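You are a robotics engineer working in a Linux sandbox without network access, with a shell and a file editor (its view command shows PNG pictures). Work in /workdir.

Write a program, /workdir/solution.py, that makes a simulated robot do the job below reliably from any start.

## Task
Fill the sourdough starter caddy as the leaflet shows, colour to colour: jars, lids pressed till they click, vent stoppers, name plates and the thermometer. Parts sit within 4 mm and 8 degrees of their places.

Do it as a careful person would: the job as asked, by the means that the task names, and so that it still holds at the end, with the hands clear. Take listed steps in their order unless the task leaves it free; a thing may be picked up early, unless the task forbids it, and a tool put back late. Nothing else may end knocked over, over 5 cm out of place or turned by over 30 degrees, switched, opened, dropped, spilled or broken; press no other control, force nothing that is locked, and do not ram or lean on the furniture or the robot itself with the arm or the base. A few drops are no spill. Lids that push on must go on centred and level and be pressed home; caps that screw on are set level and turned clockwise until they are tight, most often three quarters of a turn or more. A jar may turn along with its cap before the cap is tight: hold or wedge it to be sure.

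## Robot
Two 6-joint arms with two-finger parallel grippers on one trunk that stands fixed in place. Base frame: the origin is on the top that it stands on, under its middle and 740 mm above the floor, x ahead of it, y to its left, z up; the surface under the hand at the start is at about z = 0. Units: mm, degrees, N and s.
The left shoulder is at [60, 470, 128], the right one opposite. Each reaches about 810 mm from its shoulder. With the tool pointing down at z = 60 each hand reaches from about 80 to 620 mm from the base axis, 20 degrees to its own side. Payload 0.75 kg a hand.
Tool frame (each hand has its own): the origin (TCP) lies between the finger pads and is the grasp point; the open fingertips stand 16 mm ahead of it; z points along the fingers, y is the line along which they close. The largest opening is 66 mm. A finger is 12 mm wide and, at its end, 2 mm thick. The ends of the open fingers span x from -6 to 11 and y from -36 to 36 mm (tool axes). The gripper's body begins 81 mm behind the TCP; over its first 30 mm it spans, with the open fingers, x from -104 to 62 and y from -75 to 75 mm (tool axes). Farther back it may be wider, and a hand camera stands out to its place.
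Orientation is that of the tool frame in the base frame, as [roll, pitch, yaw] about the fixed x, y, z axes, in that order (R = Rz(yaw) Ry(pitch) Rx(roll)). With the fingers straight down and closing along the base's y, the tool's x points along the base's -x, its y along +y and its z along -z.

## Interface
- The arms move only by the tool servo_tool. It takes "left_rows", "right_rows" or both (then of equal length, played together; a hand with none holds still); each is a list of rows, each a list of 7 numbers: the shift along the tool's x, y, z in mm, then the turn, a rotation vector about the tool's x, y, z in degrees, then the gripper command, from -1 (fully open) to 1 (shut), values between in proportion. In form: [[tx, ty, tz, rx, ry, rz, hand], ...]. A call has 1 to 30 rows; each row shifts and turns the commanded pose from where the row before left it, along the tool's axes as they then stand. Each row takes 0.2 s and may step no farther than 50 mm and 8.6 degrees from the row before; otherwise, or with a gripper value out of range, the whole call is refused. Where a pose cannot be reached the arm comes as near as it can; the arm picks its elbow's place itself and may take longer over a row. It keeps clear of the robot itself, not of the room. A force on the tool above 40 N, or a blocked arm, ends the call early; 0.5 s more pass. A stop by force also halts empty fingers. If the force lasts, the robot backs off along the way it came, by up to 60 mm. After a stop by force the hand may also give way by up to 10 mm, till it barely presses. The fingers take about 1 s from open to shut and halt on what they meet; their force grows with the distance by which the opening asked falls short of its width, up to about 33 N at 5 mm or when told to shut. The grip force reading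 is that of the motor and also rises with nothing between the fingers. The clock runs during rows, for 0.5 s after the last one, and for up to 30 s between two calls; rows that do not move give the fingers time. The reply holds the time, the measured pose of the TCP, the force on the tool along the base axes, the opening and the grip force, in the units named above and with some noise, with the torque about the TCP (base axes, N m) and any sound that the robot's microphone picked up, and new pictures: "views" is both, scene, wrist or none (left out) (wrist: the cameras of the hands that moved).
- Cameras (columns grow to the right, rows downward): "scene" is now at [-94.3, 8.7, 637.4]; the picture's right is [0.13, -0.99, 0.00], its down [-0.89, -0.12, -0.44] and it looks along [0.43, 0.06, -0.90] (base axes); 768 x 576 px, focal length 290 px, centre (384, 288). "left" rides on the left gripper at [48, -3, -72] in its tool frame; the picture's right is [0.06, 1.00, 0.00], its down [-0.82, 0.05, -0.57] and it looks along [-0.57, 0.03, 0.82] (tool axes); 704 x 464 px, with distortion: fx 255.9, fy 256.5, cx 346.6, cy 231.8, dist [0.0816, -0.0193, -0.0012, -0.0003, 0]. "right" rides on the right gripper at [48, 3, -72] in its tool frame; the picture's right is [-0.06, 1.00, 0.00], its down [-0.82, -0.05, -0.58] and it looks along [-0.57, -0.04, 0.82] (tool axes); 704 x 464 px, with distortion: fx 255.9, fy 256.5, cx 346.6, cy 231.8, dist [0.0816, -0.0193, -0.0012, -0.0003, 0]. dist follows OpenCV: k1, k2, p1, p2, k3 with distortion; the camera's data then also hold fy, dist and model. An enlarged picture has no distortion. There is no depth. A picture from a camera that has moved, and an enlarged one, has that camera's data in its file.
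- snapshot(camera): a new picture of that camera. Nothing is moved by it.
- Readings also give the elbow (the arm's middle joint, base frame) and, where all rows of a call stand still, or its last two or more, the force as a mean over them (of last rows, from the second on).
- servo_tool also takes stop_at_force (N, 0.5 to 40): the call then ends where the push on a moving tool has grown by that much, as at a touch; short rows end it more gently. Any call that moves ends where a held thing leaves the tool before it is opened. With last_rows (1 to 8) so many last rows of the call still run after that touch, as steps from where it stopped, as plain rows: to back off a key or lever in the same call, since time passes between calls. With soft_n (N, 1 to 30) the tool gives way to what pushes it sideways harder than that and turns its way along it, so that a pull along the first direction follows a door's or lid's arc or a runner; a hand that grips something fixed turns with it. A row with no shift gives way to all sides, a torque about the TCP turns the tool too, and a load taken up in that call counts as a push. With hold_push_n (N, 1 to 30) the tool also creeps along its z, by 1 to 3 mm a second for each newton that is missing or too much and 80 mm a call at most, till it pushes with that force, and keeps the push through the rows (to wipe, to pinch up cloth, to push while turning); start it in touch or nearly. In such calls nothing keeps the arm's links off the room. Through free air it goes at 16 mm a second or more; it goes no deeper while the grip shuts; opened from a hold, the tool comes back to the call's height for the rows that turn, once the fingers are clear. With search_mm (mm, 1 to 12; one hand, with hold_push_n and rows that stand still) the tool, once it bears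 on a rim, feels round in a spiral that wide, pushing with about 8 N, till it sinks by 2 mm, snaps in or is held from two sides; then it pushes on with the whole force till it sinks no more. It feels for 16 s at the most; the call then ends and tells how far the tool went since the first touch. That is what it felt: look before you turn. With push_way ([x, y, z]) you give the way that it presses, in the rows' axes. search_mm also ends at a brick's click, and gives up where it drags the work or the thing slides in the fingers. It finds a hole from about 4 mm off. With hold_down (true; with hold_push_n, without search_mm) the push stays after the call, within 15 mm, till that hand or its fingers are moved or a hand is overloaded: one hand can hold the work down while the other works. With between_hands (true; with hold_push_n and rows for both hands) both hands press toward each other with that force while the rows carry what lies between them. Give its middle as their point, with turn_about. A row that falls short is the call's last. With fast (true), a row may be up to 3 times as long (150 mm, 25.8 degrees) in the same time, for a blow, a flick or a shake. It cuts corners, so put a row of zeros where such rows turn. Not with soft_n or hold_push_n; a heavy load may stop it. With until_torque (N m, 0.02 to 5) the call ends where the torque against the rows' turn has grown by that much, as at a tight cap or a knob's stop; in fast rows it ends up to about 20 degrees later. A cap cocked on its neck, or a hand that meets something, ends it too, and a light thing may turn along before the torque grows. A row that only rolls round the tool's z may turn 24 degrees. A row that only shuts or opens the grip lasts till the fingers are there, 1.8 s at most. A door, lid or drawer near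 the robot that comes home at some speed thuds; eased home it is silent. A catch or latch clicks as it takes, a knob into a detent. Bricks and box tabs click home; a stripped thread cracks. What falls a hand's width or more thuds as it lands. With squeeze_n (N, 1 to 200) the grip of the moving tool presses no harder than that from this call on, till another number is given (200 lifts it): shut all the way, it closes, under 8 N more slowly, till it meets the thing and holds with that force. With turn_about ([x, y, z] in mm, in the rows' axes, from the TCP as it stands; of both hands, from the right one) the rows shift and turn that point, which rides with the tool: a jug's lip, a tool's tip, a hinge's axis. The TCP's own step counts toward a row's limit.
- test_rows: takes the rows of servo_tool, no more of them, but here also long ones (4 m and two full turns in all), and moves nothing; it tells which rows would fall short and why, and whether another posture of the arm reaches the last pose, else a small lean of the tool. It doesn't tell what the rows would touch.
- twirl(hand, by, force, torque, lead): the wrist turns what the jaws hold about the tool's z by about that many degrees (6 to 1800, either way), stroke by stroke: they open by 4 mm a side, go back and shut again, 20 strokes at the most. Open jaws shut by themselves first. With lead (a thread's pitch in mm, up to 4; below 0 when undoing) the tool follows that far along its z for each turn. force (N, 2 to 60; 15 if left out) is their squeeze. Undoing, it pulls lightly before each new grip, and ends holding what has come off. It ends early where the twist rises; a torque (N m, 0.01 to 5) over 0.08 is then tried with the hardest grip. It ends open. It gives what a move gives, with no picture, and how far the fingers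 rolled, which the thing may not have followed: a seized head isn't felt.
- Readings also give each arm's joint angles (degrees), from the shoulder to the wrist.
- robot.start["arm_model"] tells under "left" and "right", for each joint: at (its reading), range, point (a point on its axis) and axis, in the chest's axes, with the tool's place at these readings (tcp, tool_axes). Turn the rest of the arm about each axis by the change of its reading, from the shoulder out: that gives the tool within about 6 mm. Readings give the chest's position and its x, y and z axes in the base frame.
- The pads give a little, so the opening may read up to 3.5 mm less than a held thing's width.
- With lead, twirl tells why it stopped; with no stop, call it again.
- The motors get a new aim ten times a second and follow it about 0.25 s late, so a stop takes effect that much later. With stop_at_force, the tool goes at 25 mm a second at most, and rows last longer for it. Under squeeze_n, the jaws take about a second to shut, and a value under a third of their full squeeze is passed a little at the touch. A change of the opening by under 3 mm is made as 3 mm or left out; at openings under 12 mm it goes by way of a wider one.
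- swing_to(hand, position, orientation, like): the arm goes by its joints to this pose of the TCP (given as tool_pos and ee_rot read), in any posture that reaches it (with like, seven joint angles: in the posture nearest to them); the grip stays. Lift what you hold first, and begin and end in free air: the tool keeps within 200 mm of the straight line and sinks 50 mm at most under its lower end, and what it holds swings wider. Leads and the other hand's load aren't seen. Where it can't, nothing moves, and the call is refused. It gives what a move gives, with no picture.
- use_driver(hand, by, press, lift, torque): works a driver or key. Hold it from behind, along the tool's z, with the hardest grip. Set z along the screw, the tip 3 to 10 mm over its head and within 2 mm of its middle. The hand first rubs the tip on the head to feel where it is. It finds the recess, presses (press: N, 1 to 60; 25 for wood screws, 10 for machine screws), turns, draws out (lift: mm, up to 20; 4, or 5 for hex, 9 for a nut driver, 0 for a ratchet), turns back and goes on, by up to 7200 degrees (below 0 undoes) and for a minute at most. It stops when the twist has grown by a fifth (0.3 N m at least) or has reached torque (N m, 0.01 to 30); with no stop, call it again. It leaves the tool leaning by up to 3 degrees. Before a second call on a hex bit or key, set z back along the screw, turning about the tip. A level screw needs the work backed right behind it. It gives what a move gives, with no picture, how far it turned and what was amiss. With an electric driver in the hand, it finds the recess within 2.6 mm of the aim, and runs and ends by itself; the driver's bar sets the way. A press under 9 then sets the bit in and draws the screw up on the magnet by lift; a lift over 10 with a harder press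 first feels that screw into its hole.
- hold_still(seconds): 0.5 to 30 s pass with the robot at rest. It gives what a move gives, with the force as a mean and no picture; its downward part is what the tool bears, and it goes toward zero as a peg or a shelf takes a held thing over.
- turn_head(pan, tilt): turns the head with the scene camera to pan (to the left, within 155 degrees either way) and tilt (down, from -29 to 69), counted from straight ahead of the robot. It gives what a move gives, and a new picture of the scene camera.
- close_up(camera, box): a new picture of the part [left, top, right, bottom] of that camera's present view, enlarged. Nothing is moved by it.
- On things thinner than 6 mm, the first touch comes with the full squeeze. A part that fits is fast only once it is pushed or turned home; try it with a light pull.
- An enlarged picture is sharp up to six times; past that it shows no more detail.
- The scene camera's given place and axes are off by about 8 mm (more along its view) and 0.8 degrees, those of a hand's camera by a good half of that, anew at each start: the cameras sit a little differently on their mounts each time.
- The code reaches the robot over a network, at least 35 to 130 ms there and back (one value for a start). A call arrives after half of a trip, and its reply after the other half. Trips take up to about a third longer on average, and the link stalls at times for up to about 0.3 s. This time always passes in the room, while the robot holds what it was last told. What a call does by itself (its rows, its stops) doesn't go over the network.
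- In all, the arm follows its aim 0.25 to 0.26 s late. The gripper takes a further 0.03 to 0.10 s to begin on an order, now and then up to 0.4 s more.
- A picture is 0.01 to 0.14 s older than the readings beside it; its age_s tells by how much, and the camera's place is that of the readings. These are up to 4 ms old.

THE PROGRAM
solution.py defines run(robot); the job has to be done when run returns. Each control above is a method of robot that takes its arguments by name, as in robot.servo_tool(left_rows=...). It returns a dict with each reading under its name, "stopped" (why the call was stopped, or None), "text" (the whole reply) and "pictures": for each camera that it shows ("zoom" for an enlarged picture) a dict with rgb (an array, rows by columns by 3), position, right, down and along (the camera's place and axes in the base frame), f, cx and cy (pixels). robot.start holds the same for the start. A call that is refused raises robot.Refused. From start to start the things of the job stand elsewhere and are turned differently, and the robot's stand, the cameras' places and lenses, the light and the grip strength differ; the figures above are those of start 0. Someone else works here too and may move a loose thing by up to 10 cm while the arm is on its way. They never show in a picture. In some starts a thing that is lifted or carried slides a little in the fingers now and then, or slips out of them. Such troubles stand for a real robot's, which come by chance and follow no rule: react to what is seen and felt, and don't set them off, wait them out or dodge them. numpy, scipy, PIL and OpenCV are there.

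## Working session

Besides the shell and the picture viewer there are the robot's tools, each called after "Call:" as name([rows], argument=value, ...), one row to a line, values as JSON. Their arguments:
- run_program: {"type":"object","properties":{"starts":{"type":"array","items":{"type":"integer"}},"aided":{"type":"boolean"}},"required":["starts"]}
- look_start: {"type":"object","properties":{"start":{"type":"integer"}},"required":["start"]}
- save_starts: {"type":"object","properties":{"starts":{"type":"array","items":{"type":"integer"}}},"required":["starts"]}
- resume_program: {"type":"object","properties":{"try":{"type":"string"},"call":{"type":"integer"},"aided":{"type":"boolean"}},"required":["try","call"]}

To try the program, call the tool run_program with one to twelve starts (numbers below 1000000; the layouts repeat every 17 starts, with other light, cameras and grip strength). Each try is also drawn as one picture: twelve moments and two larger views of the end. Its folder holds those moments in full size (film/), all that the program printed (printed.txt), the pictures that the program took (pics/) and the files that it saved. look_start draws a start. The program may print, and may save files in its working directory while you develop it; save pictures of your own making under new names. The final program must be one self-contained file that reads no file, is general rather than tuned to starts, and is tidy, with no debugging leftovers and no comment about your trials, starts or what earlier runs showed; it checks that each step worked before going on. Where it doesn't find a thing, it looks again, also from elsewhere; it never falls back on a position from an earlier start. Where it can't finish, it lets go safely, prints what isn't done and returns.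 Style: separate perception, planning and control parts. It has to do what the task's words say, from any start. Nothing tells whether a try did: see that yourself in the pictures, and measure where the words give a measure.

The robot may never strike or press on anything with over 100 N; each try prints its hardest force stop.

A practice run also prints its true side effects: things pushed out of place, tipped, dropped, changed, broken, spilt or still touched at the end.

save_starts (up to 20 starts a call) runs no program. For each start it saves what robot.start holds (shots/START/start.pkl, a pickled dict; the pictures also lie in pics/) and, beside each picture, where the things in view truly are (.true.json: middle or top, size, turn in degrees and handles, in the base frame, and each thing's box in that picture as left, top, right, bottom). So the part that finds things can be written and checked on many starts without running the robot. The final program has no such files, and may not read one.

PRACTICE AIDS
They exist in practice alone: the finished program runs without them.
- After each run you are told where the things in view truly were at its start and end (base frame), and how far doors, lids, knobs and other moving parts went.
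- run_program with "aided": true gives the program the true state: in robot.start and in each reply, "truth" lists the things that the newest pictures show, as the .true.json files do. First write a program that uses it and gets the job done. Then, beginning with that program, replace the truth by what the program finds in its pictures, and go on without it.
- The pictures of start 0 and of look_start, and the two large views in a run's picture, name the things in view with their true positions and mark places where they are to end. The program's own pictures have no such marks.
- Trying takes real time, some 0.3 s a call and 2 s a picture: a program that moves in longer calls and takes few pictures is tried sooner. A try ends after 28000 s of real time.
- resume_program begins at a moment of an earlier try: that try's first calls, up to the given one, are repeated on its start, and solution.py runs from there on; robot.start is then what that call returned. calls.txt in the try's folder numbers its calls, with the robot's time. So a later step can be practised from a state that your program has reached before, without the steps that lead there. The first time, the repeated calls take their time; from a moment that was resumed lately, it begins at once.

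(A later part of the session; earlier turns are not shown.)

```bash
cd /workdir; cat src/60_control.py src/70_hand.py
```

```text
# ======================================================================================
# Control: the link to the robot, its head and its arms
# ======================================================================================

class Trouble(Exception):
    """A step did not go as planned."""


class Link:
    """Passes calls to the robot and keeps its newest readings."""

    def __init__(self, robot):
        self.robot = robot
        self.readings = robot.start
        self.clicks = 0

    def call(self, name, **arguments):
        try:
            reply = getattr(self.robot, name)(**arguments)
        except self.robot.Refused as refusal:
            raise Trouble(f"{name} was refused: {refusal}") from None
        if "left_tool_pos" in reply:
            self.readings = reply
        self.clicks += any(sound in str(reply.get("heard")) for sound in ("click", "snap"))
        if reply.get("heard"): dbg('  HEARD', reply["heard"])  #dbg
        return reply

    def close_up(self, camera, box):
        return self.call("close_up", camera=camera, box=[int(edge) for edge in box])["pictures"]["zoom"]


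class Head:
    """The scene camera; its view is pieced together from enlarged pictures."""

    def __init__(self, link):
        self.link = link
        self.mount = np.eye(4)      # the camera's true pose in the frame of its reported one

    def look(self, pan=0):
        rows, columns = np.array(self.link.call("turn_head", pan=pan, tilt=60)["pictures"]["scene"]["rgb"].shape[:2]) // 3
        tiles = [[self.link.close_up("scene", np.array([i, j, i + 1, j + 1]) * [columns, rows, columns, rows])
                  for i in range(3)] for j in range(3)]
        first = tiles[0][0]
        view = View(np.vstack([np.hstack([tile["rgb"] for tile in row]) for row in tiles]), first["f"],
                    np.array([first["cx"], first["cy"]]) - 0.5, camera_pose(first) @ self.mount)
        view.rgb = cv2.transform(view.rgb, np.diag(colour_gains(view, grid(range(100, 600, 10), range(-500, 500, 10), [0]))))
        return view


class Arm:
    """Moves one arm through joint angles, allowing for its sag and for the play from friction."""

    PLAY = np.array([0.16, 0.3, 0.05, 0.15, 0.16, 0.2])
    PLAY_PER_LEVER = np.array([0, 0.1, 0.09, 0.1, 0.18, 0])
    SAG_PER_LEVER = np.array([0, 0.16, 0.08, 0.25, 0.12, 0])
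    JERK = np.array([0.04, 0.1, 0.1, 0.14, 0.1, 0.1])
    STIFFNESS = np.array([3.0, 4.3, 6.2, 1.1, 3.0, 0.27])       # N m a degree

    def __init__(self, link, side):
        self.link, self.side = link, side
        picture = link.call("snapshot", camera=side)["pictures"][side]
        self.lens = View(picture["rgb"], picture["f"], np.array([picture["cx"], picture["cy"]]), camera_pose(picture))
        self.model = ArmModel(side, inverse(forward(side, self.joints)[0]) @ self.lens.pose)
        self.aim = self.joints              # the joint angles that the motors were last sent to
        self.lean = np.zeros(6)             # the way in which each joint was last driven
        self.bias = np.zeros(6)             # what the model of sag and play leaves unexplained
        self.grip = 1 - 2 * min(self.opening, FULL_OPENING) / FULL_OPENING
        self.gains = np.ones(3)             # even out the camera's colour cast

    def reading(self, name):
        return self.link.readings[f"{self.side}_{name}"]

    @property
    def opening(self):
        return self.reading("width")

    @property
    def lift_force(self):
        return self.reading("contact_force")[2]

    @property
    def joints(self):
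        """The joint readings, made finer with the reading of the tool's position."""
        joints = np.delete(self.reading("joint angles"), 2) * JOINT_SIGNS[self.side]
        slopes = jacobian(self.side, joints)
        miss = self.reading("tool_pos") - forward(self.side, joints)[0][:3, 3]
        return joints + slopes.T @ np.linalg.solve(slopes @ slopes.T + np.eye(3), miss)

    @property
    def tool(self):
        return self.model.tool(self.joints)

    def lead(self, joints):
        """How far the aim must be ahead of the joints to keep them going as they lean."""
        lever = -jacobian(self.side, joints, (0, 0, -110))[2]
        return self.lean * (self.PLAY + self.PLAY_PER_LEVER * np.abs(lever)) - self.SAG_PER_LEVER * lever

    def send(self, aims, **options):
        """Plays rows that lead through the aims, splitting those that are too long."""
        path = [self.aim]
        for aim in aims:
            step = difference(*forward(self.side, [aim, path[-1]])[0])
            path.extend(np.linspace(path[-1], aim, int(max(length(step[:3]) / 45, length(step[3:]) / 7.5)) + 2)[1:])
        poses = forward(self.side, path)[0]
        steps = inverse(poses[:-1]) @ poses[1:]
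        rows = np.c_[steps[:, :3, 3], turn_vector(steps[:, :3, :3]), np.full(len(steps), self.grip)]
        for first in range(0, len(rows), 30):
            reply = self.link.call("servo_tool", **{f"{self.side}_rows": rows[first:first + 30].tolist()}, **options)
            self.aim = path[min(first + 30, len(rows))]
            if reply["stopped"] or "out of reach" in reply["text"]:
                self.aim, self.bias = self.joints, np.zeros(6)
                raise Trouble(reply["stopped"] or "the arm fell short")

    def swing(self, joints):
        """Goes by the robot's own way to some joint angles, which also makes the aim known."""
        pose = forward(self.side, joints)[0]
        self.link.call("swing_to", hand=self.side, position=pose[:3, 3].tolist(),
                       orientation=Rotation.from_matrix(pose[:3, :3]).as_euler("xyz", degrees=True).tolist(),
                       like=np.insert(joints * JOINT_SIGNS[self.side], 2, 0).tolist())
        self.aim, self.lean, self.bias = joints, np.zeros(6), np.zeros(6)

    def drive(self, goals, free=True, slack=0.05):
        """Takes the joints through some angles, a row each; in free air it learns from the miss."""
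        aims, reached, driven = [], self.joints, np.zeros(6, bool)
        for goal in goals:
            moves = np.abs(goal - reached) > slack
            self.lean = np.where(moves, np.sign(goal - reached), self.lean)
            reached, driven = np.where(moves, goal, reached), driven | moves
            aims.append(np.where(driven, reached + self.bias + self.lead(reached), self.aim))
        self.send(aims)
        if free:
            self.bias = np.where(driven, self.aim - self.joints - self.lead(self.joints), self.bias).clip(-1, 1)

    def follow(self, waypoints, pace=25.0, free=True):
        """Drives through joint waypoints at up to so many mm a row, easing in and out."""
        path = np.vstack([self.joints, waypoints])
        path = np.vstack([path[:1]] + [np.linspace(a, b, 13)[1:] for a, b in zip(path, path[1:])])
        poses = forward(self.side, path)[0]
        steps = inverse(poses[:-1]) @ poses[1:]
        effort = np.max([length(steps[:, :3, 3]) / pace, length(turn_vector(steps[:, :3, :3])) / 7,
                         np.abs(np.diff(path, axis=0)).max(1) / 12], 0)
        effort = np.r_[0, np.cumsum(effort + 1e-6)]
        rows = np.arange(int(effort[-1] + min(effort[-1], 2.5)) + 1)
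        progress = np.cumsum(np.minimum(np.minimum(rows + 1, rows[::-1] + 0.6), 3))
        progress = progress / progress[-1] * effort[-1]
        self.drive(np.array([np.interp(progress, effort, angles) for angles in path.T]).T, free)

    def move(self, pose, pace=12.0, free=True):
        """Takes the tool to a nearby pose along a straight line."""
        start = self.tool
        shares = np.linspace(0, 1, 5)[1:, None]
        self.follow(self.model.joints(nudged(start, shares * difference(pose, start))), pace, free)

    def nudge(self, slopes, miss):
        """Makes up a miss with as few joints as will do, since each moves in jerks."""
        best = (np.inf, None)
        for count in (1, 2, 3):
            for chosen in map(list, itertools.combinations(range(5), count)):
                part = slopes[:, chosen]
                step = np.linalg.solve(part.T @ part + 0.2 * np.eye(count), part.T @ miss)
                jerk = np.where(np.sign(step) == self.lean[chosen], 1, 1.5) * self.JERK[chosen]
                cost = length(part @ step - miss) ** 2 + ((part * jerk) ** 2).sum() + 0.2 * step @ step
                best = min(best, (cost, np.eye(6)[:, chosen] @ step), key=lambda option: option[0])
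        self.drive([self.joints + best[1]], slack=1e-3)

    def settle(self, pose, point, sideways, upward, tries=10, slant=Z):
        """Brings a point of the tool to where the pose has it, along and across an upward slant."""
        measure = np.linalg.inv(np.c_[X, Y, slant])
        weights = np.diag([1, 1, min(1, 1.5 * sideways / upward)])
        log = []  #dbg
        for attempt in range(tries):
            miss = measure @ (placed(pose, point) - placed(self.tool, point))
            log.append(str(miss))  #dbg
            if self.lift_force > 14:
                self.push(self.joints, point, 0)
                log.append('BEARS')  #dbg
                break
            askew = length(difference(pose, self.tool)[3:]) > 1.8
            if length(miss[:2]) < sideways * (1 + attempt / 10) and abs(miss[2]) < upward and not askew:
                break
            if askew or length(miss[:2]) > 4 or abs(miss[2]) > 10:
                self.move(pose, pace=6)
            else:
                miss[2] *= abs(miss[2]) > 0.8 * upward
                self.nudge(weights @ measure @ self.model.slopes(self.joints, point), weights @ miss)
        dbg('  settle', len(log) - 1, ' '.join(log), difference(self.tool, pose)[3:])  #dbg

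    def height_over(self, pose, point):
        return (placed(self.tool, point) - placed(pose, point))[2]

    def thread(self, pose, point):
        """Lets a point of the tool sink through its place in the pose, by the shoulder alone."""
        joints = self.model.joints(pose)
        slopes = self.model.slopes(joints, point)
        rise = np.eye(6)[1] / slopes[2, 1]
        self.settle(self.model.tool(joints + 6 * rise), point, 0.5, 2.5, slant=slopes @ rise)
        height = self.height_over(pose, point)
        self.drive([self.joints - share * (height + 3) * rise for share in (0.4, 0.7, 1)], free=False)
        dbg('  poised', np.linalg.inv(np.c_[X, Y, slopes @ rise]) @ (placed(self.tool, point) - placed(pose, point)), self.lift_force)  #dbg

    def lower(self, pose, point, force, overshoot):
        """Lowers a point of the tool toward a pose, and a little beyond, till it bears on something."""
        before, height = np.inf, self.height_over(pose, point)
        log = []  #dbg
        while -overshoot < height < before - 2:
            self.move(shift((height - np.clip(height / 2, 4.5, 10)) * Z) @ pose, pace=5, free=False)
            log.append('%.1f/%.0fN' % (self.height_over(pose, point), self.lift_force))  #dbg
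            if self.height_over(pose, point) > height - 2:
                self.push(self.joints, point, force)
                log.append('p%.1f' % self.height_over(pose, point))  #dbg
            before, height = height, self.height_over(pose, point)
        dbg('  lower', *log, difference(self.tool, pose))  #dbg
        self.push(self.joints, point, 0)

    def push(self, joints, point, force):
        """Has a point of the tool push straight down; the shoulder drives, the other joints hold."""
        self.lean = np.eye(6)[1] * (force > 0)
        torques = -force * np.degrees(self.model.slopes(joints, point)[2]) / 1000
        self.send(np.linspace(self.aim, joints + self.lead(joints) + torques / self.STIFFNESS, 3)[1:])

    def press_till_click(self, point):
        """Presses harder and harder, from a touch, till something is heard or the force nears its limit."""
        joints, heard = self.joints, self.link.clicks
        log = []  #dbg
        for force in (13, 18, 23, 27, 30, 33, 35, 37):
            joints[1] = self.joints[1]
            self.push(joints, point, force)
            log.append('e%.0f:%s' % (force, self.reading("contact_force")))  #dbg
            if self.link.clicks > heard or length(np.array(self.reading("contact_force"))) > 35:
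                break
        dbg('  press', *log, self.link.clicks - heard)  #dbg
        self.push(self.joints, point, 0)

        self.grip = float(np.clip(1 - 2 * opening / FULL_OPENING, -1, 1))
        self.send([self.aim])

    def look(self, points=None):
        """A view from the hand's camera, enlarged so far that it still takes in the points."""
        size = np.array(self.lens.rgb.shape[1::-1])
        middle, share = size * [0.5, 0.4], 0.7
        if points is not None:
            pixels = replace(self.lens, pose=self.tool @ self.model.camera).project(points)
            middle, share = (pixels.min(0) + pixels.max(0)) / 2, np.clip((np.ptp(pixels, axis=0) / size).max(), 0.3, 0.9)
        half = share * size / 2
        middle = middle.clip(half, size - half)
        picture = self.link.close_up(self.side, np.r_[middle - half, middle + half])
        tool, opening = self.tool, min(self.opening, FULL_OPENING)
        return View(cv2.transform(picture["rgb"], np.diag(self.gains)), picture["f"], np.array([picture["cx"], picture["cy"]]) - 0.5,
                    tool @ self.model.camera, [placed(tool, hull) for hull in finger_hulls(opening)],
                    self.joints, opening)


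# ======================================================================================
# Control: what a hand does with the parts
# ======================================================================================

class CaddyMoved(Trouble):
    """The caddy is not where it was last seen."""


def surroundings(kind, pose, margin):
    """Points that enclose a part with a margin."""
    return (placed(pose, surface(kind))[:, None] + margin * np.r_[np.eye(3), -np.eye(3)]).reshape(-1, 3)


class Hand:
    # Views of the caddy that bring out the arm's errors: heading, lean, distance, and how far short they aim.
    SIGHTINGS = ((0, 0, 220, 0), (60, 20, 200, 40), (100, 30, 210, 60), (30, -20, 250, 0),
                 (0, 30, 180, 90), (-40, -15, 240, 0), (-100, 30, 210, 60), (-60, 15, 190, 40))
    # Where to try, in the seat's axes, when a part has come down on the rim.
    PECKS = ((0, 0), (0, 0), (0, 1), (0, -1), (1, 0), (-1, 0), (1, 1.7), (-1, -1.7), (-1, 1.7), (1, -1.7))

    def __init__(self, arm, bench):
        self.arm, self.model, self.bench = arm, arm.model, bench
        self.part = None            # what it holds
        self.held = None            # and that part's pose in the tool frame
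        self.parked = False
        self.balks = 0              # trips in a row that did not get there

    def planner(self, part=None):
        return Planner(self.bench, {self.arm.side: self.model}, part or self.part)

    def travel(self, joints):
        load = placed(self.held, surface(self.part.kind)) if self.part else None
        waypoints = self.planner().route(self.arm.side, self.arm.joints, joints, self.arm.opening, load)
        self.balks += 1
        if waypoints is None:
            raise Trouble("no way is free")
        self.parked = False
        self.arm.follow(waypoints, 25 if self.part else 38)
        self.balks = 0

    def park(self):
        if not self.parked:
            self.travel(PARKED[self.arm.side])
            self.arm.swing(PARKED[self.arm.side])
            self.parked = True

    def calibrate_camera(self):
        """Finds its camera's colour cast from the table, and its mount from the fingers."""
        arm, planner = self.arm, self.planner()
        bare = grid(range(100, 600, 10), range(-500, 500, 10), [0])
        bare = bare[gaps(planner.things + self.bench.slabs(), bare) > 20]
        toward = heading(self.bench.caddy[:3, 3] - SHOULDER[arm.side])
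        for swing in (0, 25, -25):
            self.travel(self.model.joints(frame(about(Z, toward + swing), SHOULDER[arm.side]) @ frame(about(Y, 180), [280, 0, 80])))
            view = arm.look()
            in_sight = sample(view.cover(planner.things), view.project(bare)) > 5e3
            if in_sight.sum() > 30:
                arm.gains = arm.gains * colour_gains(view, bare[in_sight])
            views = []
            for opening in (30, FULL_OPENING):
                arm.set_grip(opening)
                views.append(replace(arm.look(), pose=self.model.nominal_camera, blinds=[]))
            mount = find_camera_mount(views, self.model.nominal_camera)
            dbg('gains', arm.gains.round(2).tolist(), in_sight.sum())  #dbg
            if mount is not None:
                self.model.camera = mount
                return
        raise Trouble(f"the {arm.side} camera does not show the fingers")

    def calibrate_arm(self):
        """Finds the arm's errors by looking at the caddy from all sides; tells if that worked."""
        caddy, sightings, misses = self.bench.caddy, [], []
        toward = about(Z, heading(caddy[:3, 3] - SHOULDER[self.arm.side]))
        self.model.errors[:] = 0
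        for swing, lean, distance, short in self.SIGHTINGS:
            tool = frame(toward @ about(Z, swing) @ about(Y, 180 + lean))
            tool[:3, 3] = caddy[:3, 3] + 35 * Z - short * toward[:, 0] - placed(tool @ self.model.camera, distance * Z)
            tool[2, 3] = max(tool[2, 3], 140)
            while self.model.joints(tool)[2] < 45:
                tool[:3, 3] -= 5 * toward[:, 0]
            joints = self.model.joints(tool).clip(LOWEST_JOINTS, HIGHEST_JOINTS)
            if self.planner().clearances(self.arm.side, joints[None], FULL_OPENING)[0] < 30:
                continue
            self.travel(joints)
            view = self.arm.look()
            tool = self.model.tool(view.joints)
            fit = find_caddy_roughly_known(view, caddy, tool[:3, 3])
            dbg('cal', view.joints.round(0), fit.support, fit.count, difference(fit.pose, caddy))  #dbg
            if fit.support > 0.5 and fit.count > 80:
                sightings.append((view.joints, inverse(tool) @ fit.pose, fit.covariance))
                misses = self.model.calibrate(sightings, caddy)
        dbg('errors', self.model.errors, misses)  #dbg
        return sum(miss < 2 for miss in misses) >= 5

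    def approach(self, part, tool):
        """Comes over a part and fits a tool pose to how it truly lies; None if a new plan is needed."""
        arm, handling, expected = self.arm, HANDLING[part.kind], part.pose
        grip = inverse(expected) @ tool
        arm.set_grip(openings(part.kind)[0])
        self.travel(self.model.joints(lifted(tool, handling.hover)))
        views = [arm.look(surroundings(part.kind, expected, 35))]
        found = find_part_nearby(views[0], self.bench, part)
        show('near', views[0], part, found if found is not None else expected)  #dbg
        if found is None:
            self.bench.doubt(part)
            raise Trouble(f"the {part} is not where it was")
        part.pose = found
        if not close_to(part.pose, expected, 12, 8):
            return None
        arm.move(lifted(part.pose @ grip, handling.hover - 28))
        views.append(arm.look(surroundings(part.kind, part.pose, 15)))
        fit = refit_part(views, self.bench, part, part.pose, [3, 3, 3, 1, 1, 3])
        dbg('  second look', fit.support, difference(fit.pose, part.pose), true_error(part, fit.pose))  #dbg
        show('second', views[1], part, fit.pose)  #dbg
        if fit.support < 0.55:
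            arm.move(lifted(tool, handling.hover))
            return None
        part.pose = fit.pose
        return part.pose @ grip

    def drag(self, part, tool, target):
        """Draws a part along under the shut fingers' ends."""
        arm = self.arm
        arm.set_grip(0)
        arm.settle(shift(12 * Z) @ tool, FINGERTIP, 1, 4)
        arm.lower(shift(-3 * Z) @ tool, FINGERTIP, 9, 5)
        arm.move(shift((target - part.pose)[:3, 3] - 4 * Z) @ arm.tool, pace=4, free=False)
        arm.move(shift(HANDLING[part.kind].hover * Z) @ arm.tool, free=False)
        part.pose = None

    def take(self, part, tool, opening):
        """Picks up a part that it has approached."""
        arm, handling = self.arm, HANDLING[part.kind]
        if opening < openings(part.kind)[0]:
            arm.set_grip(opening)
        arm.settle(lifted(tool, handling.hover - 32), FINGERTIP, (opening - handling.width) / 7.5, 6)
        arm.move(lifted(tool, 2), pace=8)
        if arm.height_over(tool, FINGERTIP) > 10:
            raise Trouble(f"the fingers met something on their way to the {part}")
        arm.settle(tool, FINGERTIP, 1.2, 1, tries=3)
        before = arm.tool
        arm.set_grip(0)
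        dbg('  gripped', arm.opening, arm.reading('finger_force'), arm.lift_force)  #dbg
        if not -4.5 < arm.opening - handling.width < 2.5:
            arm.set_grip(opening)
            raise Trouble(f"the fingers missed the {part}")
        self.part, self.held = part, centred(part.kind, inverse(before) @ part.pose)
        arm.move(shift(14 * Z) @ arm.tool, pace=5, free=False)
        arm.move(lifted(tool, handling.hover), pace=15)

    def has_hold_of(self, part):
        return self.arm.opening > HANDLING[part.kind].width - 8

    def check_hold(self, sunk=False):
        """Looks how the part now sits between the fingers; tells if that could be made out."""
        part = self.part
        if not self.has_hold_of(part):
            raise Trouble(f"the {part} slipped from the fingers")
        view = self.arm.look(surroundings(part.kind, self.arm.tool @ self.held, 8))
        tool = self.model.tool(view.joints)
        fit = fit_in_hand(view, tool, part, self.held, sunk=sunk)
        dbg('  in hand', fit.support, fit.count, difference(fit.pose, self.held), 'w', self.arm.opening, true_error(part, tool @ fit.pose))  #dbg
        show('held', view, part, tool @ fit.pose)  #dbg
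        clear = fit.support > (0.4 if part.kind == "jar" or sunk else 0.55)
        if clear:
            self.held = fit.pose
        return clear

    def tool_for(self, pose):
        """The tool pose, near the present one, that has the held part at a pose."""
        return aligned(self.part.kind, pose, self.arm.tool @ self.held) @ inverse(self.held)

    def bring(self, target):
        """Carries the part over the target, or over a layover if its hold does not allow that."""
        for _ in range(3):
            self.check_hold()
            way = self.planner().way_to_put(self.held, target)
            if way is None:
                raise Trouble(f"the {self.part} cannot be put down as it is held")
            held, hover = self.held, HANDLING[self.part.kind].hover
            self.travel(self.model.joints(shift(hover * Z) @ way[1]))
            self.check_hold()
            if close_to(self.held, held, 8, 8):
                break
        return way[0]

    def sight(self, seat):
        """Where the hand's own camera sees a seat: by the lid that it lies in, else by the caddy."""
        bench, arm = self.bench, self.arm
        hiding = [solid.at(arm.tool @ self.held) for solid in SHAPES[self.part.kind]]
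        if self.part.kind == "stopper":
            lid = min((part for part in bench.parts if part.kind == "lid" and part.place is not None),
                      key=lambda part: length((part.pose - seat)[:3, 3]))
            landmark, outline, view = lid.pose, part_outline(lid), arm.look(surroundings("lid", lid.pose, 12))
        elif self.part.kind == "thermometer":
            landmark, outline, view = bench.caddy, tube_outline, arm.look(placed(bench.caddy, [TUBE_MOUTH]))
        else:
            landmark, outline, view = bench.caddy, caddy_outline, arm.look(BOARD.at(bench.caddy).corners())
            hiding += bench.others(self.part)
        fit = refit([view], outline, landmark, [3, 3, 1.5, 0.3, 0.3, 0.7], hiding)
        seen = fit.pose @ inverse(landmark) @ seat
        dbg('  caddy', fit.support, fit.count, difference(seen, seat))  #dbg
        show('caddy', view, outline, fit.pose)  #dbg
        if fit.refuted or (fit.count > 8 and not close_to(seen, seat, 7, 3)):
            raise CaddyMoved("the caddy is not where it was")
        return seen if fit.count > 8 else seat

    def is_seated(self, seat):
        """Whether the held part has gone in; the thermometer must also fill the tube's dark hole."""
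        kind, reached = self.part.kind, self.arm.tool @ self.held
        dbg('  height', difference(reached, aligned(kind, seat, reached)))  #dbg
        if (reached - seat)[2, 3] > HANDLING[kind].slack:
            return False
        if kind != "thermometer":
            return close_to(reached, aligned(kind, seat, reached), 8, 10)
        view = self.arm.look(placed(self.bench.caddy, [TUBE_MOUTH]))
        hole = refit([view], tube_outline, self.bench.caddy, [3, 3, 0.5, 0.1, 0.1, 0.1])
        dbg('  hole', hole.support, hole.count)  #dbg
        show('hole', view, tube_outline, hole.pose)  #dbg
        return hole.support < 0.75

    def insert(self, seat):
        """Puts the held part into a seat, and gives the seat as it was seen."""
        arm, kind = self.arm, self.part.kind
        handling, heard = HANDLING[kind], arm.link.clicks
        arm.move(shift((handling.travel + 12) * Z) @ self.tool_for(self.sight(seat)))
        for peck in self.PECKS:
            if not self.check_hold() and kind == "thermometer":
                arm.move(shift([*peck, 3]) @ arm.tool)
                continue
            seen = self.sight(seat)
            tool, tip = self.tool_for(seen @ shift([*peck, 0])), placed(self.held, SHAPES[kind][0].low * Z)
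            arm.thread(shift(handling.travel * Z) @ tool, tip)
            arm.lower(tool, tip, handling.touch, 5)
            self.check_hold(sunk=True)
            if arm.link.clicks > heard or self.is_seated(seen):
                return seen
            arm.move(shift((handling.travel + 12) * Z) @ tool, pace=8, free=False)
        raise Trouble(f"the {self.part} does not go in")

    def set_down(self, pose):
        """Lowers the held part on to something flat and leaves it there."""
        arm, tool, middle = self.arm, self.tool_for(pose), self.held[:3, 3]
        arm.move(shift(12 * Z) @ tool)
        arm.settle(shift(8 * Z) @ tool, middle, 3, 4, tries=2)
        arm.lower(tool, middle, 7, 12)
        self.let_go(pose)

    def set_down_by_touch(self):
        """Lowers what the fingers hold, however they hold it, on to a free spot and leaves it there."""
        tool = self.planner().spare_stance()
        self.travel(self.model.joints(shift(130 * Z) @ tool))
        self.arm.lower(tool, FINGERTIP, 7, 0)
        self.arm.set_grip(FULL_OPENING)
        self.part.pose = self.part = None
        self.arm.move(shift(130 * Z) @ tool)

    def let_go(self, pose):
        """Opens the fingers and rises from a part that rests at a pose."""
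        part, tool = self.part, self.arm.tool
        part.pose, self.part = aligned(part.kind, pose, tool @ self.held), None
        self.arm.set_grip(openings(part.kind)[1])
        self.arm.move(lifted(tool, HANDLING[part.kind].hover - 15))

    def withdraw(self):
        """After trouble: rises, and puts down what it still holds."""
        arm, part = self.arm, self.part
        with contextlib.suppress(Trouble):
            arm.follow([self.planner().raised(arm.side, arm.joints, min(arm.tool[2, 3] + 45, 230))], 12, free=False)
        if self.balks > 1 and arm.tool[2, 3] > 210:
            arm.swing(PARKED[arm.side])
        if not part:
            return
        arm.set_grip(0)
        if self.has_hold_of(part) and self.planner().way_to_put(self.held, None):
            self.set_down(self.bring(None))
        elif arm.opening > 1:
            self.set_down_by_touch()
        else:
            part.pose = self.part = None

    def inspect(self, part, seat):
        """The pose of a part that was just put into a seat; None if it is not there."""
        view = self.arm.look(surroundings(part.kind, seat, 20))
        seat = aligned(part.kind, seat, part.pose)
        fit = refit_part([view], self.bench, part, seat, [1.5, 1.5, 2, 3, 3, 1])
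        dbg('  inspect', fit.support, fit.count, difference(fit.pose, seat), true_error(part, seat))  #dbg
        show('done', view, part, fit.pose)  #dbg
        return fit.pose if fit.support > 0.45 and solidity(view, part, fit.pose) > 0.7 else None

    def press_home(self, seat):
        """Presses on a lid with the fingertips, on either side of its vent."""
        arm = self.arm
        tool = frame(arm.tool[:3, :3], placed(seat, SHAPES["lid"][0].high * Z)) @ shift(-FINGERTIP)
        arm.set_grip(30)
        arm.settle(shift(16 * Z) @ tool, FINGERTIP, 1, 3)
        arm.lower(tool, FINGERTIP, 8, 8)
        arm.press_till_click(FINGERTIP)
        arm.move(shift(35 * Z) @ tool, free=False)
        arm.set_grip(FULL_OPENING)
```

```bash
cd /workdir; cat src/80_job.py; cat dev/hooks.py; cat dev/lg.sh
```

```text
# ======================================================================================
# The job
# ======================================================================================

class Job:
    ATTEMPTS = 12       # for each part

    def __init__(self, robot):
        self.link = Link(robot)
        self.head = Head(self.link)
        self.bench = Bench()
        self.hands = {side: Hand(Arm(self.link, side), self.bench) for side in SHOULDER}
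        self.setbacks = []
        self.attempts = {part: 0 for part in self.bench.parts}

    def park(self, but=None):
        for hand in self.hands.values():
            if hand is not but:
                hand.park()

    def find_furniture(self, view):
        """Finds the table and the boards, and levels the scene camera by them."""
        mats = find_mats(view, find_table(view))
        change = levelling(view, mats)
        self.head.mount = self.head.mount @ inverse(view.pose) @ change @ view.pose
        view.pose = change @ view.pose
        self.bench.table = find_table(view)
        self.bench.mats = [levelled(change @ mat.pose) for mat in mats]
        self.bench.caddy = levelled(find_caddy(view, self.bench.table).pose)

    def prepare(self):
        bench = self.bench
        for side, hand in self.hands.items():
            hand.arm.swing(PARKED[side])
            hand.parked = True
        view = self.head.look()
        self.find_furniture(view)
        anchor(bench)  #dbg
        for other in itertools.chain([view], map(self.head.look, (20, -20))):
            bench.leaflet = find_leaflet(other, bench.table).pose
            bench.colour_order = read_colour_order(other, bench.leaflet)
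            if bench.colour_order:
                break
        else:
            raise Trouble("the leaflet cannot be read")
        find_parts(view, bench)
        report(bench)  #dbg
        for hand in self.hands.values():
            hand.calibrate_camera()
            for _ in range(3):
                caddy, fitted = bench.caddy, hand.calibrate_arm()
                self.survey()
                if fitted and bench.caddy is caddy:
                    break
            else:
                raise Trouble(f"the {hand.arm.side} arm cannot be calibrated")

    def survey(self):
        """Brings the bench up to date with a view from the head."""
        self.park()
        bench, view = self.bench, self.head.look()
        in_hand = [hand.part for hand in self.hands.values()]
        fit = refit([view.around(bench.caddy[:3, 3], 200)], caddy_outline, bench.caddy, [3, 3, 0.1, 0.01, 0.01, 2], bench.others())
        dbg('survey caddy', fit.support, fit.count, difference(fit.pose, bench.caddy))  #dbg
        if fit.support < 0.5 or not close_to(fit.pose, bench.caddy, 2.5, 1):
            bench.move_caddy(levelled(find_caddy(view, bench.table).pose))
        capped = [("jar", part.place) for part in bench.parts if part.kind == "lid" and part.place is not None]
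        known = {part: part.pose for part in bench.parts
                 if part.pose is not None and part not in in_hand and (part.kind, part.place) not in capped}
        marks = {part: refit_part([view.around(pose[:3, 3], 90)], bench, part, pose, [3, 3, 1, 2, 2, 3]) for part, pose in known.items()}
        dbg('survey', ' '.join('%s%s %.2f/%.0f' % (part.kind[0], (part.colour or '')[:1], fit.support, fit.count) for part, fit in marks.items()))  #dbg
        for part, fit in marks.items():
            if fit.refuted or (fit.support < 0.5 and part.place is None):
                part.pose = None
        find_parts(view, bench)
        for part, pose in known.items():
            if part.place is not None and part.pose is not None and close_to(aligned(part.kind, part.pose, pose), pose, 10, 12):
                part.pose = pose
            elif part.pose is not pose:
                part.place = None
        report(bench)  #dbg

    def search(self, part):
        """Looks for a part with the head turned either way, then with the hands' cameras."""
        self.survey()
        for pan in (25, -25):
            if part.pose is None:
                find_parts(self.head.look(pan), self.bench)
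        for hand, (bearing, reach) in itertools.product(self.hands.values(), ((0, 380), (30, 420), (60, 340))):
            if part.pose is None:
                shoulder = SHOULDER[hand.arm.side]
                self.park(but=hand)
                hand.travel(hand.model.joints(frame(about(Z, -np.sign(shoulder[1]) * bearing), shoulder) @ frame(about(Y, 195), [reach, 0, 80])))
                hand.arm.set_grip(FULL_OPENING)
                find_parts(hand.arm.look(), self.bench)

    def open_places(self, part):
        """The places that are ready for a part."""
        if part.kind == "thermometer":
            return [0]
        bench = self.bench
        return [place for place, colour in enumerate(bench.colour_order) if part.colour in (colour, None)
                and bench.is_ready(part.kind, place) and not bench.is_filled(part.kind, place)]

    def next_task(self):
        """A part and its place; within a step the farthest to go comes first, a troublesome one last."""
        def urgency(task):
            part, place = task
            apart = 0 if part.pose is None else length((self.bench.seat(part.kind, place) - part.pose)[:2, 3])
            begun = self.attempts[part] % 4 > 0 or self.bench.is_on_caddy(part.pose)
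            return -STEPS.index(part.kind), -(self.attempts[part] // 4), begun, apart

        return max(((part, place) for part in self.bench.parts if part.place is None and self.attempts[part] < self.ATTEMPTS
                    for place in self.open_places(part)), key=urgency, default=None)

    def carry(self, part, place):
        """Brings a part to its place, or one leg nearer to it."""
        bench = self.bench
        if part.pose is None:
            self.search(part)
        if part.pose is None:
            self.attempts[part] += 3
            raise Trouble(f"the {part} is nowhere to be seen")
        models, seat = {side: hand.model for side, hand in self.hands.items()}, bench.seat(part.kind, place)
        roomy, tight = Planner(bench, models, part), Planner(bench, models, part, margin=0)
        move = roomy.next_move(seat, self.setbacks) or tight.next_move(seat, self.setbacks) or tight.drag_move(self.setbacks)
        if move is None:
            self.attempts[part] += 1
            bench.doubt(part)
            raise Trouble(f"the {part} cannot be reached")
        hand = self.hands[move.side]
        self.park(but=hand)
        self.setbacks.append((move.side, move.take))
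        tool = hand.approach(part, move.take)
        if tool is not None and move.opening == 0:
            hand.drag(part, tool, move.target)
        elif tool is not None:
            hand.take(part, tool, move.opening)
            self.setbacks.pop()
            self.deliver(hand, move.target, place)

    def deliver(self, hand, target, place):
        bench, part, heard = self.bench, hand.part, self.link.clicks
        for _ in range(3):
            pose = hand.bring(target)
            if not bench.is_on_caddy(pose):
                hand.set_down(pose)
                return
            try:
                seat = hand.insert(pose)
                break
            except CaddyMoved:
                on_caddy = inverse(bench.caddy) @ pose
                self.survey()
                target = bench.caddy @ on_caddy
        else:
            raise Trouble("the caddy cannot be made out")
        if part.kind == "lid" and self.link.clicks == heard:
            hand.arm.press_till_click(hand.held[:3, 3])
        hand.let_go(pose)
        if close_to(pose, bench.seat(part.kind, place), 1, 1):
            if part.kind == "lid" and self.link.clicks == heard:
                hand.press_home(seat)
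            found = hand.inspect(part, seat)
            if found is None:
                part.place = place
                self.survey()
            elif self.link.clicks > heard or (part.kind != "lid" and close_to(found, aligned(part.kind, seat, found), 6, 7)):
                part.place = place
            else:
                part.pose = found

    def recover(self):
        """Frees the hands, gently, and sees what has changed."""
        for hand in self.hands.values():
            if hand.part or not hand.parked:
                hand.withdraw()
        self.survey()

    def advance(self, part, place):
        """Does one task, with a look at the whole bench if it ends a step."""
        self.carry(part, place)
        following = self.next_task()
        if not following or following[0].kind != part.kind:
            self.survey()

    def do(self):
        ready = succeeds(self.prepare, "getting ready", 3)
        while ready and (task := self.next_task()):
            self.attempts[task[0]] += 1
            if skip(task[0]) or practise(self, *task): continue  #dbg
            dbg('TASK', *task)  #dbg
            if not succeeds(functools.partial(self.advance, *task), f"placing the {task[0]}"):
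                ready = succeeds(self.recover, "backing off", 6)
        for hand in self.hands.values():
            if hand.part:
                succeeds(hand.set_down_by_touch, "letting go", 2)
            succeeds(hand.park, "clearing the hands", 2)

    def unfinished(self):
        return [str(part) for part in self.bench.parts if part.place is None]


def succeeds(action, name, tries=1):
    """Tries an action; a picture that upsets the fitting counts as trouble, too."""
    for _ in range(tries):
        try:
            action()
            return True
        except (Trouble, ValueError, IndexError, cv2.error) as trouble:
            print(f"While {name}: {trouble}")
            dbg('TROUBLE', trouble, '' if isinstance(trouble, Trouble) else __import__('traceback').format_exc())  #dbg
    return False


def run(robot):
    robot = Spy(robot)  #dbg
    job = Job(robot)
    job.do()
    print("Not done: " + ", ".join(job.unfinished()) if job.unfinished() else "The caddy is filled.")

# ---------------------------------------------------------------- development hooks
import sys, os, time, pickle, json, glob
np.set_printoptions(precision=1, suppress=True, linewidth=200)
_LOG=[None]; _CLOCK=[0,0]
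def dbg(*a):
    s=' '.join('%.2f'%x if isinstance(x,(float,np.floating)) else str(x) for x in a)
    if _LOG[0]: _LOG[0].write('%d t%.0f %s\n'%(_CLOCK[1],_CLOCK[0],s))
    elif os.environ.get('V'): print(s)
class Spy:
    def __init__(s,robot):
        s._r=robot; s.start=robot.start; s.Refused=robot.Refused; _LOG[0]=open('log.txt','w',buffering=1); s._f=open('log.pkl','wb'); s._put('start',{},robot.start); s.truth=robot.start.get('truth'); _SPY[0]=s; s.seen={}
    def _put(s,name,kw,r):
        q=dict(r); q['pictures']={c:{k:v for k,v in p.items() if k!='rgb'} for c,p in r.get('pictures',{}).items()}
        pickle.dump((name,kw,q),s._f); s._f.flush()
    def __getattr__(s,name):
        def f(**kw):
            r=getattr(s._r,name)(**kw); _CLOCK[1]+=1; _CLOCK[0]=r.get('clock',_CLOCK[0]); s._put(name,kw,r)
            if r.get('truth'): s.truth=r['truth']; s.seen=dict(enumerate(s.truth))
            return r
        return f
def loadlog(run):
    f=open(run+'/log.pkl','rb'); o=[]
    while True:
        try: o.append(pickle.load(f))
        except Exception: return o
def loadpic(f):
    j=json.load(open(f[:-4]+'.json')); im=cv2.imread(f)[...,::-1].copy()
    if 'dist' in j:
        K=np.array([[j['f'],0,j['cx']-.5],[0,j['fy'],j['cy']-.5],[0,0,1]]); K2=K.copy(); K2[0,0]=K2[1,1]=j['f']=j['f']*1.1
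        im=cv2.undistort(im,K,np.array(j['dist'],float),None,K2)
    j['rgb']=im; return j
def overlay(view,pose,outline,im=None,col=(255,0,255),k=1):
    if im is None: im=cv2.resize(np.ascontiguousarray(np.clip(view.rgb,0,255).astype(np.uint8)[...,::-1]),None,fx=k,fy=k)
    for e in outline(view,pose):
        for u in view.project(placed(pose,e.points)):
            cv2.circle(im,tuple(int(x) for x in np.clip(((u+.5)*k-.5)*4,-9999,9999).round()),3,col,-1,cv2.LINE_8,2)
    return im

_SPY=[None]; _W=[None]
def kind_colour(nm):
    kind=[k for k in ('lid','stopper','plate','thermometer','jar','caddy') if k in nm]; col=dict(rye='red',wheat='yellow',spelt='green',barley='blue').get(nm.split()[0],nm.split()[0])
    return (kind[0] if kind else nm),(col if col in COLOURS else None)
def anchor(bench):
    t=[t for t in (_SPY[0].start.get('truth') or []) if 'caddy' in t['name']] if _SPY[0] else []
    if t: _W[0]=frame(about(Z,t[0]['yaw']),np.r_[t[0]['centre'][:2],0])@inverse(bench.caddy); dbg('anchor',difference(_W[0]@bench.caddy,bench.caddy))
def true_error(part,pose):
    if _W[0] is None: return ''
    p=placed(_W[0],pose[:3,3]); c=[t for t in _SPY[0].seen.values() if kind_colour(t['name'])==(part.kind,part.colour)]
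    if not c: return 'T?'
    t=min(c,key=lambda t:length(p-t['centre'])); return 'T%s tilt %.0f/%.0f'%(p-t['centre'],angle_between(pose[:3,2],Z),t['tilt'])
def report(bench):
    dbg('bench',' '.join('%s%s%s'%(p.kind[0],(p.colour or '')[:1],'=%d'%p.place if p.place is not None else '?' if p.pose is None else '(%.0f,%.0f,%.0f/%.0f)'%(*p.pose[:3,3],angle_between(p.pose[:3,2],Z))) for p in bench.parts))
def show(tag,view,what,pose):
    if not _LOG[0]: return
    os.makedirs('o',exist_ok=True); n='o/%04d_%s'%(_CLOCK[1],tag)
    cv2.imwrite(n+'.jpg',overlay(view,pose,part_outline(what) if isinstance(what,Part) else what))
    f=sys._getframe(1).f_locals.get('self'); pickle.dump((replace(view,rgb=cv2.imencode('.png',view.rgb,[cv2.IMWRITE_PNG_COMPRESSION,1])[1]).__dict__,(what.kind,what.colour,what.place) if isinstance(what,Part) else None,pose,bench_state(f.bench),getattr(f,'held',None),f.model.tool(view.joints) if view.joints is not None else None),open(n+'.pkl','wb'))
def bench_state(b): return dict(table=b.table.__dict__,caddy=b.caddy,leaflet=b.leaflet,mats=b.mats,colour_order=b.colour_order,parts=[dict(p.__dict__) for p in b.parts])
def bench_from(d):
    b=Bench(); b.__dict__.update(d); b.table=Solid(**d['table']); b.parts=[Part(**p) for p in d['parts']]; return b
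def loadshow(f):
    v,w,pose,b,held,tool=pickle.load(open(f,'rb')); v=View(**v); v.rgb=cv2.imdecode(v.rgb,1); b=bench_from(b)
    c=[p for p in b.parts if w and (p.kind,p.colour)==w[:2]]
    return v,(min(c,key=lambda p:0 if p.pose is None else length((p.pose-pose)[:3,3])) if c else None),pose,b,held,tool

def start_no():
    import re; m=re.search(r'start(\d+)',os.getcwd()); return int(m[1]) if m else 0
def variant(): return start_no()%2
def skip(part): return start_no()>=900000 and part.kind!='thermometer'

_DONE=set()
def practise(job,part,place):
    """Practice only: gently lays a part down in an awkward pose and forgets where it is."""
    n=start_no(); kinds={80:['plate'],81:['lid'],82:['stopper'],83:['jar','thermometer']}.get(n//10000,[])
    if part.kind not in kinds or part in _DONE or part.pose is None: return False
    _DONE.add(part); b=job.bench; kind=part.kind; rng=np.random.default_rng(n+len(_DONE)); k=len(_DONE); M={s:h.model for s,h in job.hands.items()}
    def go():
        for _ in range(12):
            for _ in range(3000):
                a,z=part.pose[:3,3],b.seat(kind,place)[:3,3]; s=a+(z-a)*rng.random()+rng.normal(0,35,3); s[2]=0
                tilt={'plate':rng.choice([90,-90]),'lid':[180,90,180,0][k%4],'stopper':90,'jar':90,'thermometer':82}[kind]; R=about(Z,rng.random()*360)@about(X,tilt)
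                if kind=='stopper' and k==2: s=z+17*R[:,0]-4*R[:,2]
                P=frame(R,s); P[2,3]-=hovering(b,kind,P); pts=placed(P,surface(kind)); pl=Planner(b,M,part); g=gaps(pl.things,pts).min(); fl=b.floor(pts)
                if kind=='stopper' and k==2: break
                if g>3 and (fl.max()==24)==(kind=='stopper' and k==3) and np.ptp(fl)==(10 if kind=='plate' and k==2 else 0): break
            P[2,3]+=7.5*(kind=='plate'); m=pl.next_move(P)
            if m: break
        else: return
        dbg('PRACTISE',part,P[:3,3],P[:3,2],P[:3,1])
        for _ in range(5):
            m=Planner(b,M,part).next_move(P); h=job.hands[m.side]; job.park(but=h); t=h.approach(part,m.take)
            if t is None: continue
            h.take(part,t,m.opening); p=h.bring(m.target)
            if b.is_on_caddy(p) and p is not P: h.insert(p); h.let_go(p)
            else: h.set_down(p)
            if p is P: break
    if not succeeds(go,'practising'): succeeds(job.recover,'backing off',3)
    part.pose=None; job.attempts[part]=1; dbg('PRACTISED'); return True
#!/bin/bash
# lg.sh run from to pattern width
awk -v a=${2:-0} -v b=${3:-99999} '$1>=a && $1<=b' /workdir/runs/$1*/log.txt | grep -E "${4:-.}" | sed -E 's/^([0-9]+) t[0-9]+ +/\1 /; s/ +/ /g; s/\[ /[/g; s/ \]/]/g; s/\. / /g; s/\.\]/]/g; s/-0([] ])/0\1/g; s/\.[0-9]0 \[/ [/; s/(settle [0-9]+) .* (\[[^[]*\] \[[^[]*\])$/\1 .. \2/' | cut -c1-${5:-190}
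```

```bash
cd /workdir; ls runs | tail -12; dev/lg.sh 025_start820104 0 99999 'TASK|TROUBLE|PRACT|plan |drag|put |caddy [0-9]|gripped' 170 | awk '/PRACTISE /{f=1} f' | head -120
```

```text
024_start800016
024_start810005
024_start820009
024_start820010
024_start830009
025_start800100
025_start800101
025_start800112
025_start810110
025_start820104
025_start820111
025_start820112
404 PRACTISE stopper [441.9 -85.3 9] [-0.7 -0.7 0] [0 0 1]
404 plan stopper 26.03 [(62, [460.0, -380.0], 'R', -48), (1, [442.0, -85.0], 'R', 90)]
412 gripped 16.50 33.50 4.60
415 put 1.97 True
427 plan stopper 9.22 [(1, [442.0, -85.0], 'R', 90)]
435 gripped 16.50 33.40 2.10
438 put 0.59 True
448 PRACTISED
448 TASK stopper 0
460 survey caddy 0.97 230 [0.1 0 0 0 0 0]
460 plan stopper 30.14 [(138, [420.0, -140.0], 'R', 90), (1, [114.0, -45.0], 'R', 56)]
466 TROUBLE the fingers met something on their way to the stopper 
479 survey caddy 0.97 229 [0.1 0 0 0 0 0]
479 TASK stopper 0
479 plan stopper 31 [(138, [420.0, -140.0], 'R', 90), (1, [114.0, -45.0], 'R', 56)]
486 TROUBLE the fingers met something on their way to the stopper 
499 survey caddy 0.97 229 [0.1 0 0 0 0 0]
499 TASK stopper 0
499 plan stopper 33.29 [(138, [420.0, -140.0], 'R', 90), (1, [114.0, -45.0], 'R', 56)]
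505 TROUBLE the fingers met something on their way to the stopper 
518 survey caddy 0.97 229 [0.1 0 0 0 0 0]
518 plan stopper 28.63 [(19, [340.0, 160.0], 'R', 48), (1, [339.0, -20.0], 'L', 90)]
518 PRACTISE stopper [338.7 -20 113] [0.7 0.7 0] [0 0 1]
518 plan stopper 28.63 [(19, [340.0, 160.0], 'R', 48), (1, [339.0, -20.0], 'L', 90)]
526 gripped 16.50 32.40 3.80
529 put 4.38 True
540 plan stopper 12.14 [(1, [339.0, -20.0], 'L', 90)]
550 gripped 16.50 33.20 2.20
553 put 10.80 True
561 PRACTISED
561 TASK stopper 0
573 survey caddy 0.97 229 [0.1 0 0 0 0 0]
573 plan stopper 19.46 [(1, [114.0, -45.0], 'L', -16)]
581 gripped 16.50 32.70 0.90
584 put 3.15 True
587 caddy 0.91 102 [-0.2 0.5 2.3 0 0 -0.1]
590 caddy 0.95 90 [-0.2 0.3 2.2 0 0.1 -0.1]
604 plan stopper inf []
604 plan stopper 23 [(1, [228.0, -70.0], 'R', -56)]
604 PRACTISE stopper [228.5 -70.1 33] [-0.1 -1 0] [0 0 1]
604 plan stopper 23 [(1, [228.0, -70.0], 'R', -56)]
614 gripped 16.30 33.50 3.90
617 put 4.51 False
628 plan stopper 21.12 [(152, [520.0, -260.0], 'R', 90), (1, [228.0, -70.0], 'R', -64)]
636 gripped 16.50 33.00 7.40
639 put 0.18 True
649 plan stopper 21.13 [(152, [520.0, -260.0], 'R', 90), (1, [228.0, -70.0], 'R', -64)]
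656 gripped 16.30 32.80 4.50
659 put 0.18 True
669 plan stopper 12.04 [(1, [228.0, -70.0], 'R', -64)]
679 gripped 16.30 33.20 1.20
682 put 4.45 True
693 PRACTISED
693 TASK stopper 1
705 survey caddy 0.97 229 [0.1 0 0 0 0 0]
745 plan stopper 22.08 [(1, [194.0, -40.0], 'R', 48)]
753 gripped 16.50 33.10 4.60
756 put 5.81 True
759 caddy 0.45 14 [-1.1 2 0.2 0 0 -0.1]
771 survey caddy 0.97 230 [0.1 0 0 0 0 0]
772 put 5.78 True
775 caddy 0.42 15 [-0.5 0.6 0.9 0 0 0]
787 survey caddy 0.97 231 [0 0 0 0 0 0]
788 put 5.71 True
791 caddy 0.43 13 [-0.6 0.7 1.3 0 0 0]
803 survey caddy 0.97 230 [0.1 0 0 0 0 0]
803 TROUBLE the caddy cannot be made out 
805 put 6.04 False
806 put 6.06 False
830 survey caddy 0.97 230 [0.1 0 0 0 0 0]
830 TASK stopper 1
830 plan stopper 8.45 [(1, [194.0, -40.0], 'L', -8)]
839 gripped 16.50 32.20 6.50
842 put 2.50 True
845 caddy 0.95 96 [0 0.9 2 -0.1 0 0.1]
848 caddy 0.96 70 [0 0.5 2.3 -0.1 0 -0.1]
863 plan stopper 22.45 [(61, [440.0, -360.0], 'R', -48), (1, [419.0, -176.0], 'R', -90)]
863 PRACTISE stopper [418.9 -176.2 9] [-0.1 1 0] [0 0 1]
863 plan stopper 22.45 [(61, [440.0, -360.0], 'R', -48), (1, [419.0, -176.0], 'R', -90)]
874 gripped 16.50 32.70 3.70
877 put 1.97 True
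887 plan stopper 6.16 [(1, [419.0, -176.0], 'R', -90)]
894 gripped 16.50 33.20 3.70
897 put 0.17 True
907 PRACTISED
907 TASK stopper 2
919 survey caddy 0.97 230 [0.1 0 0 0 0 0]
919 plan stopper 16.16 [(1, [274.0, -34.0], 'R', 56)]
927 gripped 16.50 33.30 1.90
930 put 6.89 True
933 caddy 0.67 24 [-1.2 -0.1 -1 0.1 0 0]
936 caddy 0.68 15 [-1.4 0.3 0 0 0 0]
948 TASK stopper 3
948 plan stopper 34.66 [(27, [460.0, -180.0], 'R', 90), (1, [354.0, -29.0], 'R', 56)]
954 TROUBLE the fingers met something on their way to the stopper 
967 survey caddy 0.97 230 [0.1 0 0 0 0 0]
967 TASK stopper 3
967 plan stopper 36.49 [(27, [460.0, -180.0], 'R', 90), (1, [354.0, -29.0], 'R', 56)]
973 TROUBLE the fingers met something on their way to the stopper 
986 survey caddy 0.97 230 [0.1 0 0 0 0 0]
986 TASK stopper 3
986 plan stopper 37.97 [(27, [460.0, -180.0], 'R', 90), (1, [354.0, -29.0], 'R', 56)]
992 TROUBLE the fingers met something on their way to the stopper 
1005 survey caddy 0.97 230 [0.1 0 0 0 0 0]
1005 TASK stopper 3
1005 plan stopper 39.08 [(27, [460.0, -180.0], 'R', 90), (1, [354.0, -29.0], 'R', 56)]
1011 TROUBLE the fingers met something on their way to the stopper 
1024 survey caddy 0.97 230 [0.1 0 0 0 0 0]
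1024 TASK stopper 3
1024 plan stopper 40.62 [(27, [460.0, -180.0], 'R', 90), (1, [354.0, -29.0], 'R', 56)]
1033 gripped 0.00 22.90 2.30
1034 TROUBLE the fingers missed the stopper 
1047 survey caddy 0.97 230 [0.1 0 0 0 0 0]
1047 TASK stopper 3
1047 plan stopper 39.11 [(27, [460.0, -180.0], 'R', 90), (1, [354.0, -29.0], 'R', 56)]
1054 gripped 16.50 32.60 3.90
1057 put 0.17 True
1067 TASK stopper 3
1067 plan stopper 20.25 [(1, [354.0, -29.0], 'R', 80)]
1075 gripped 16.50 33.60 5.20
```

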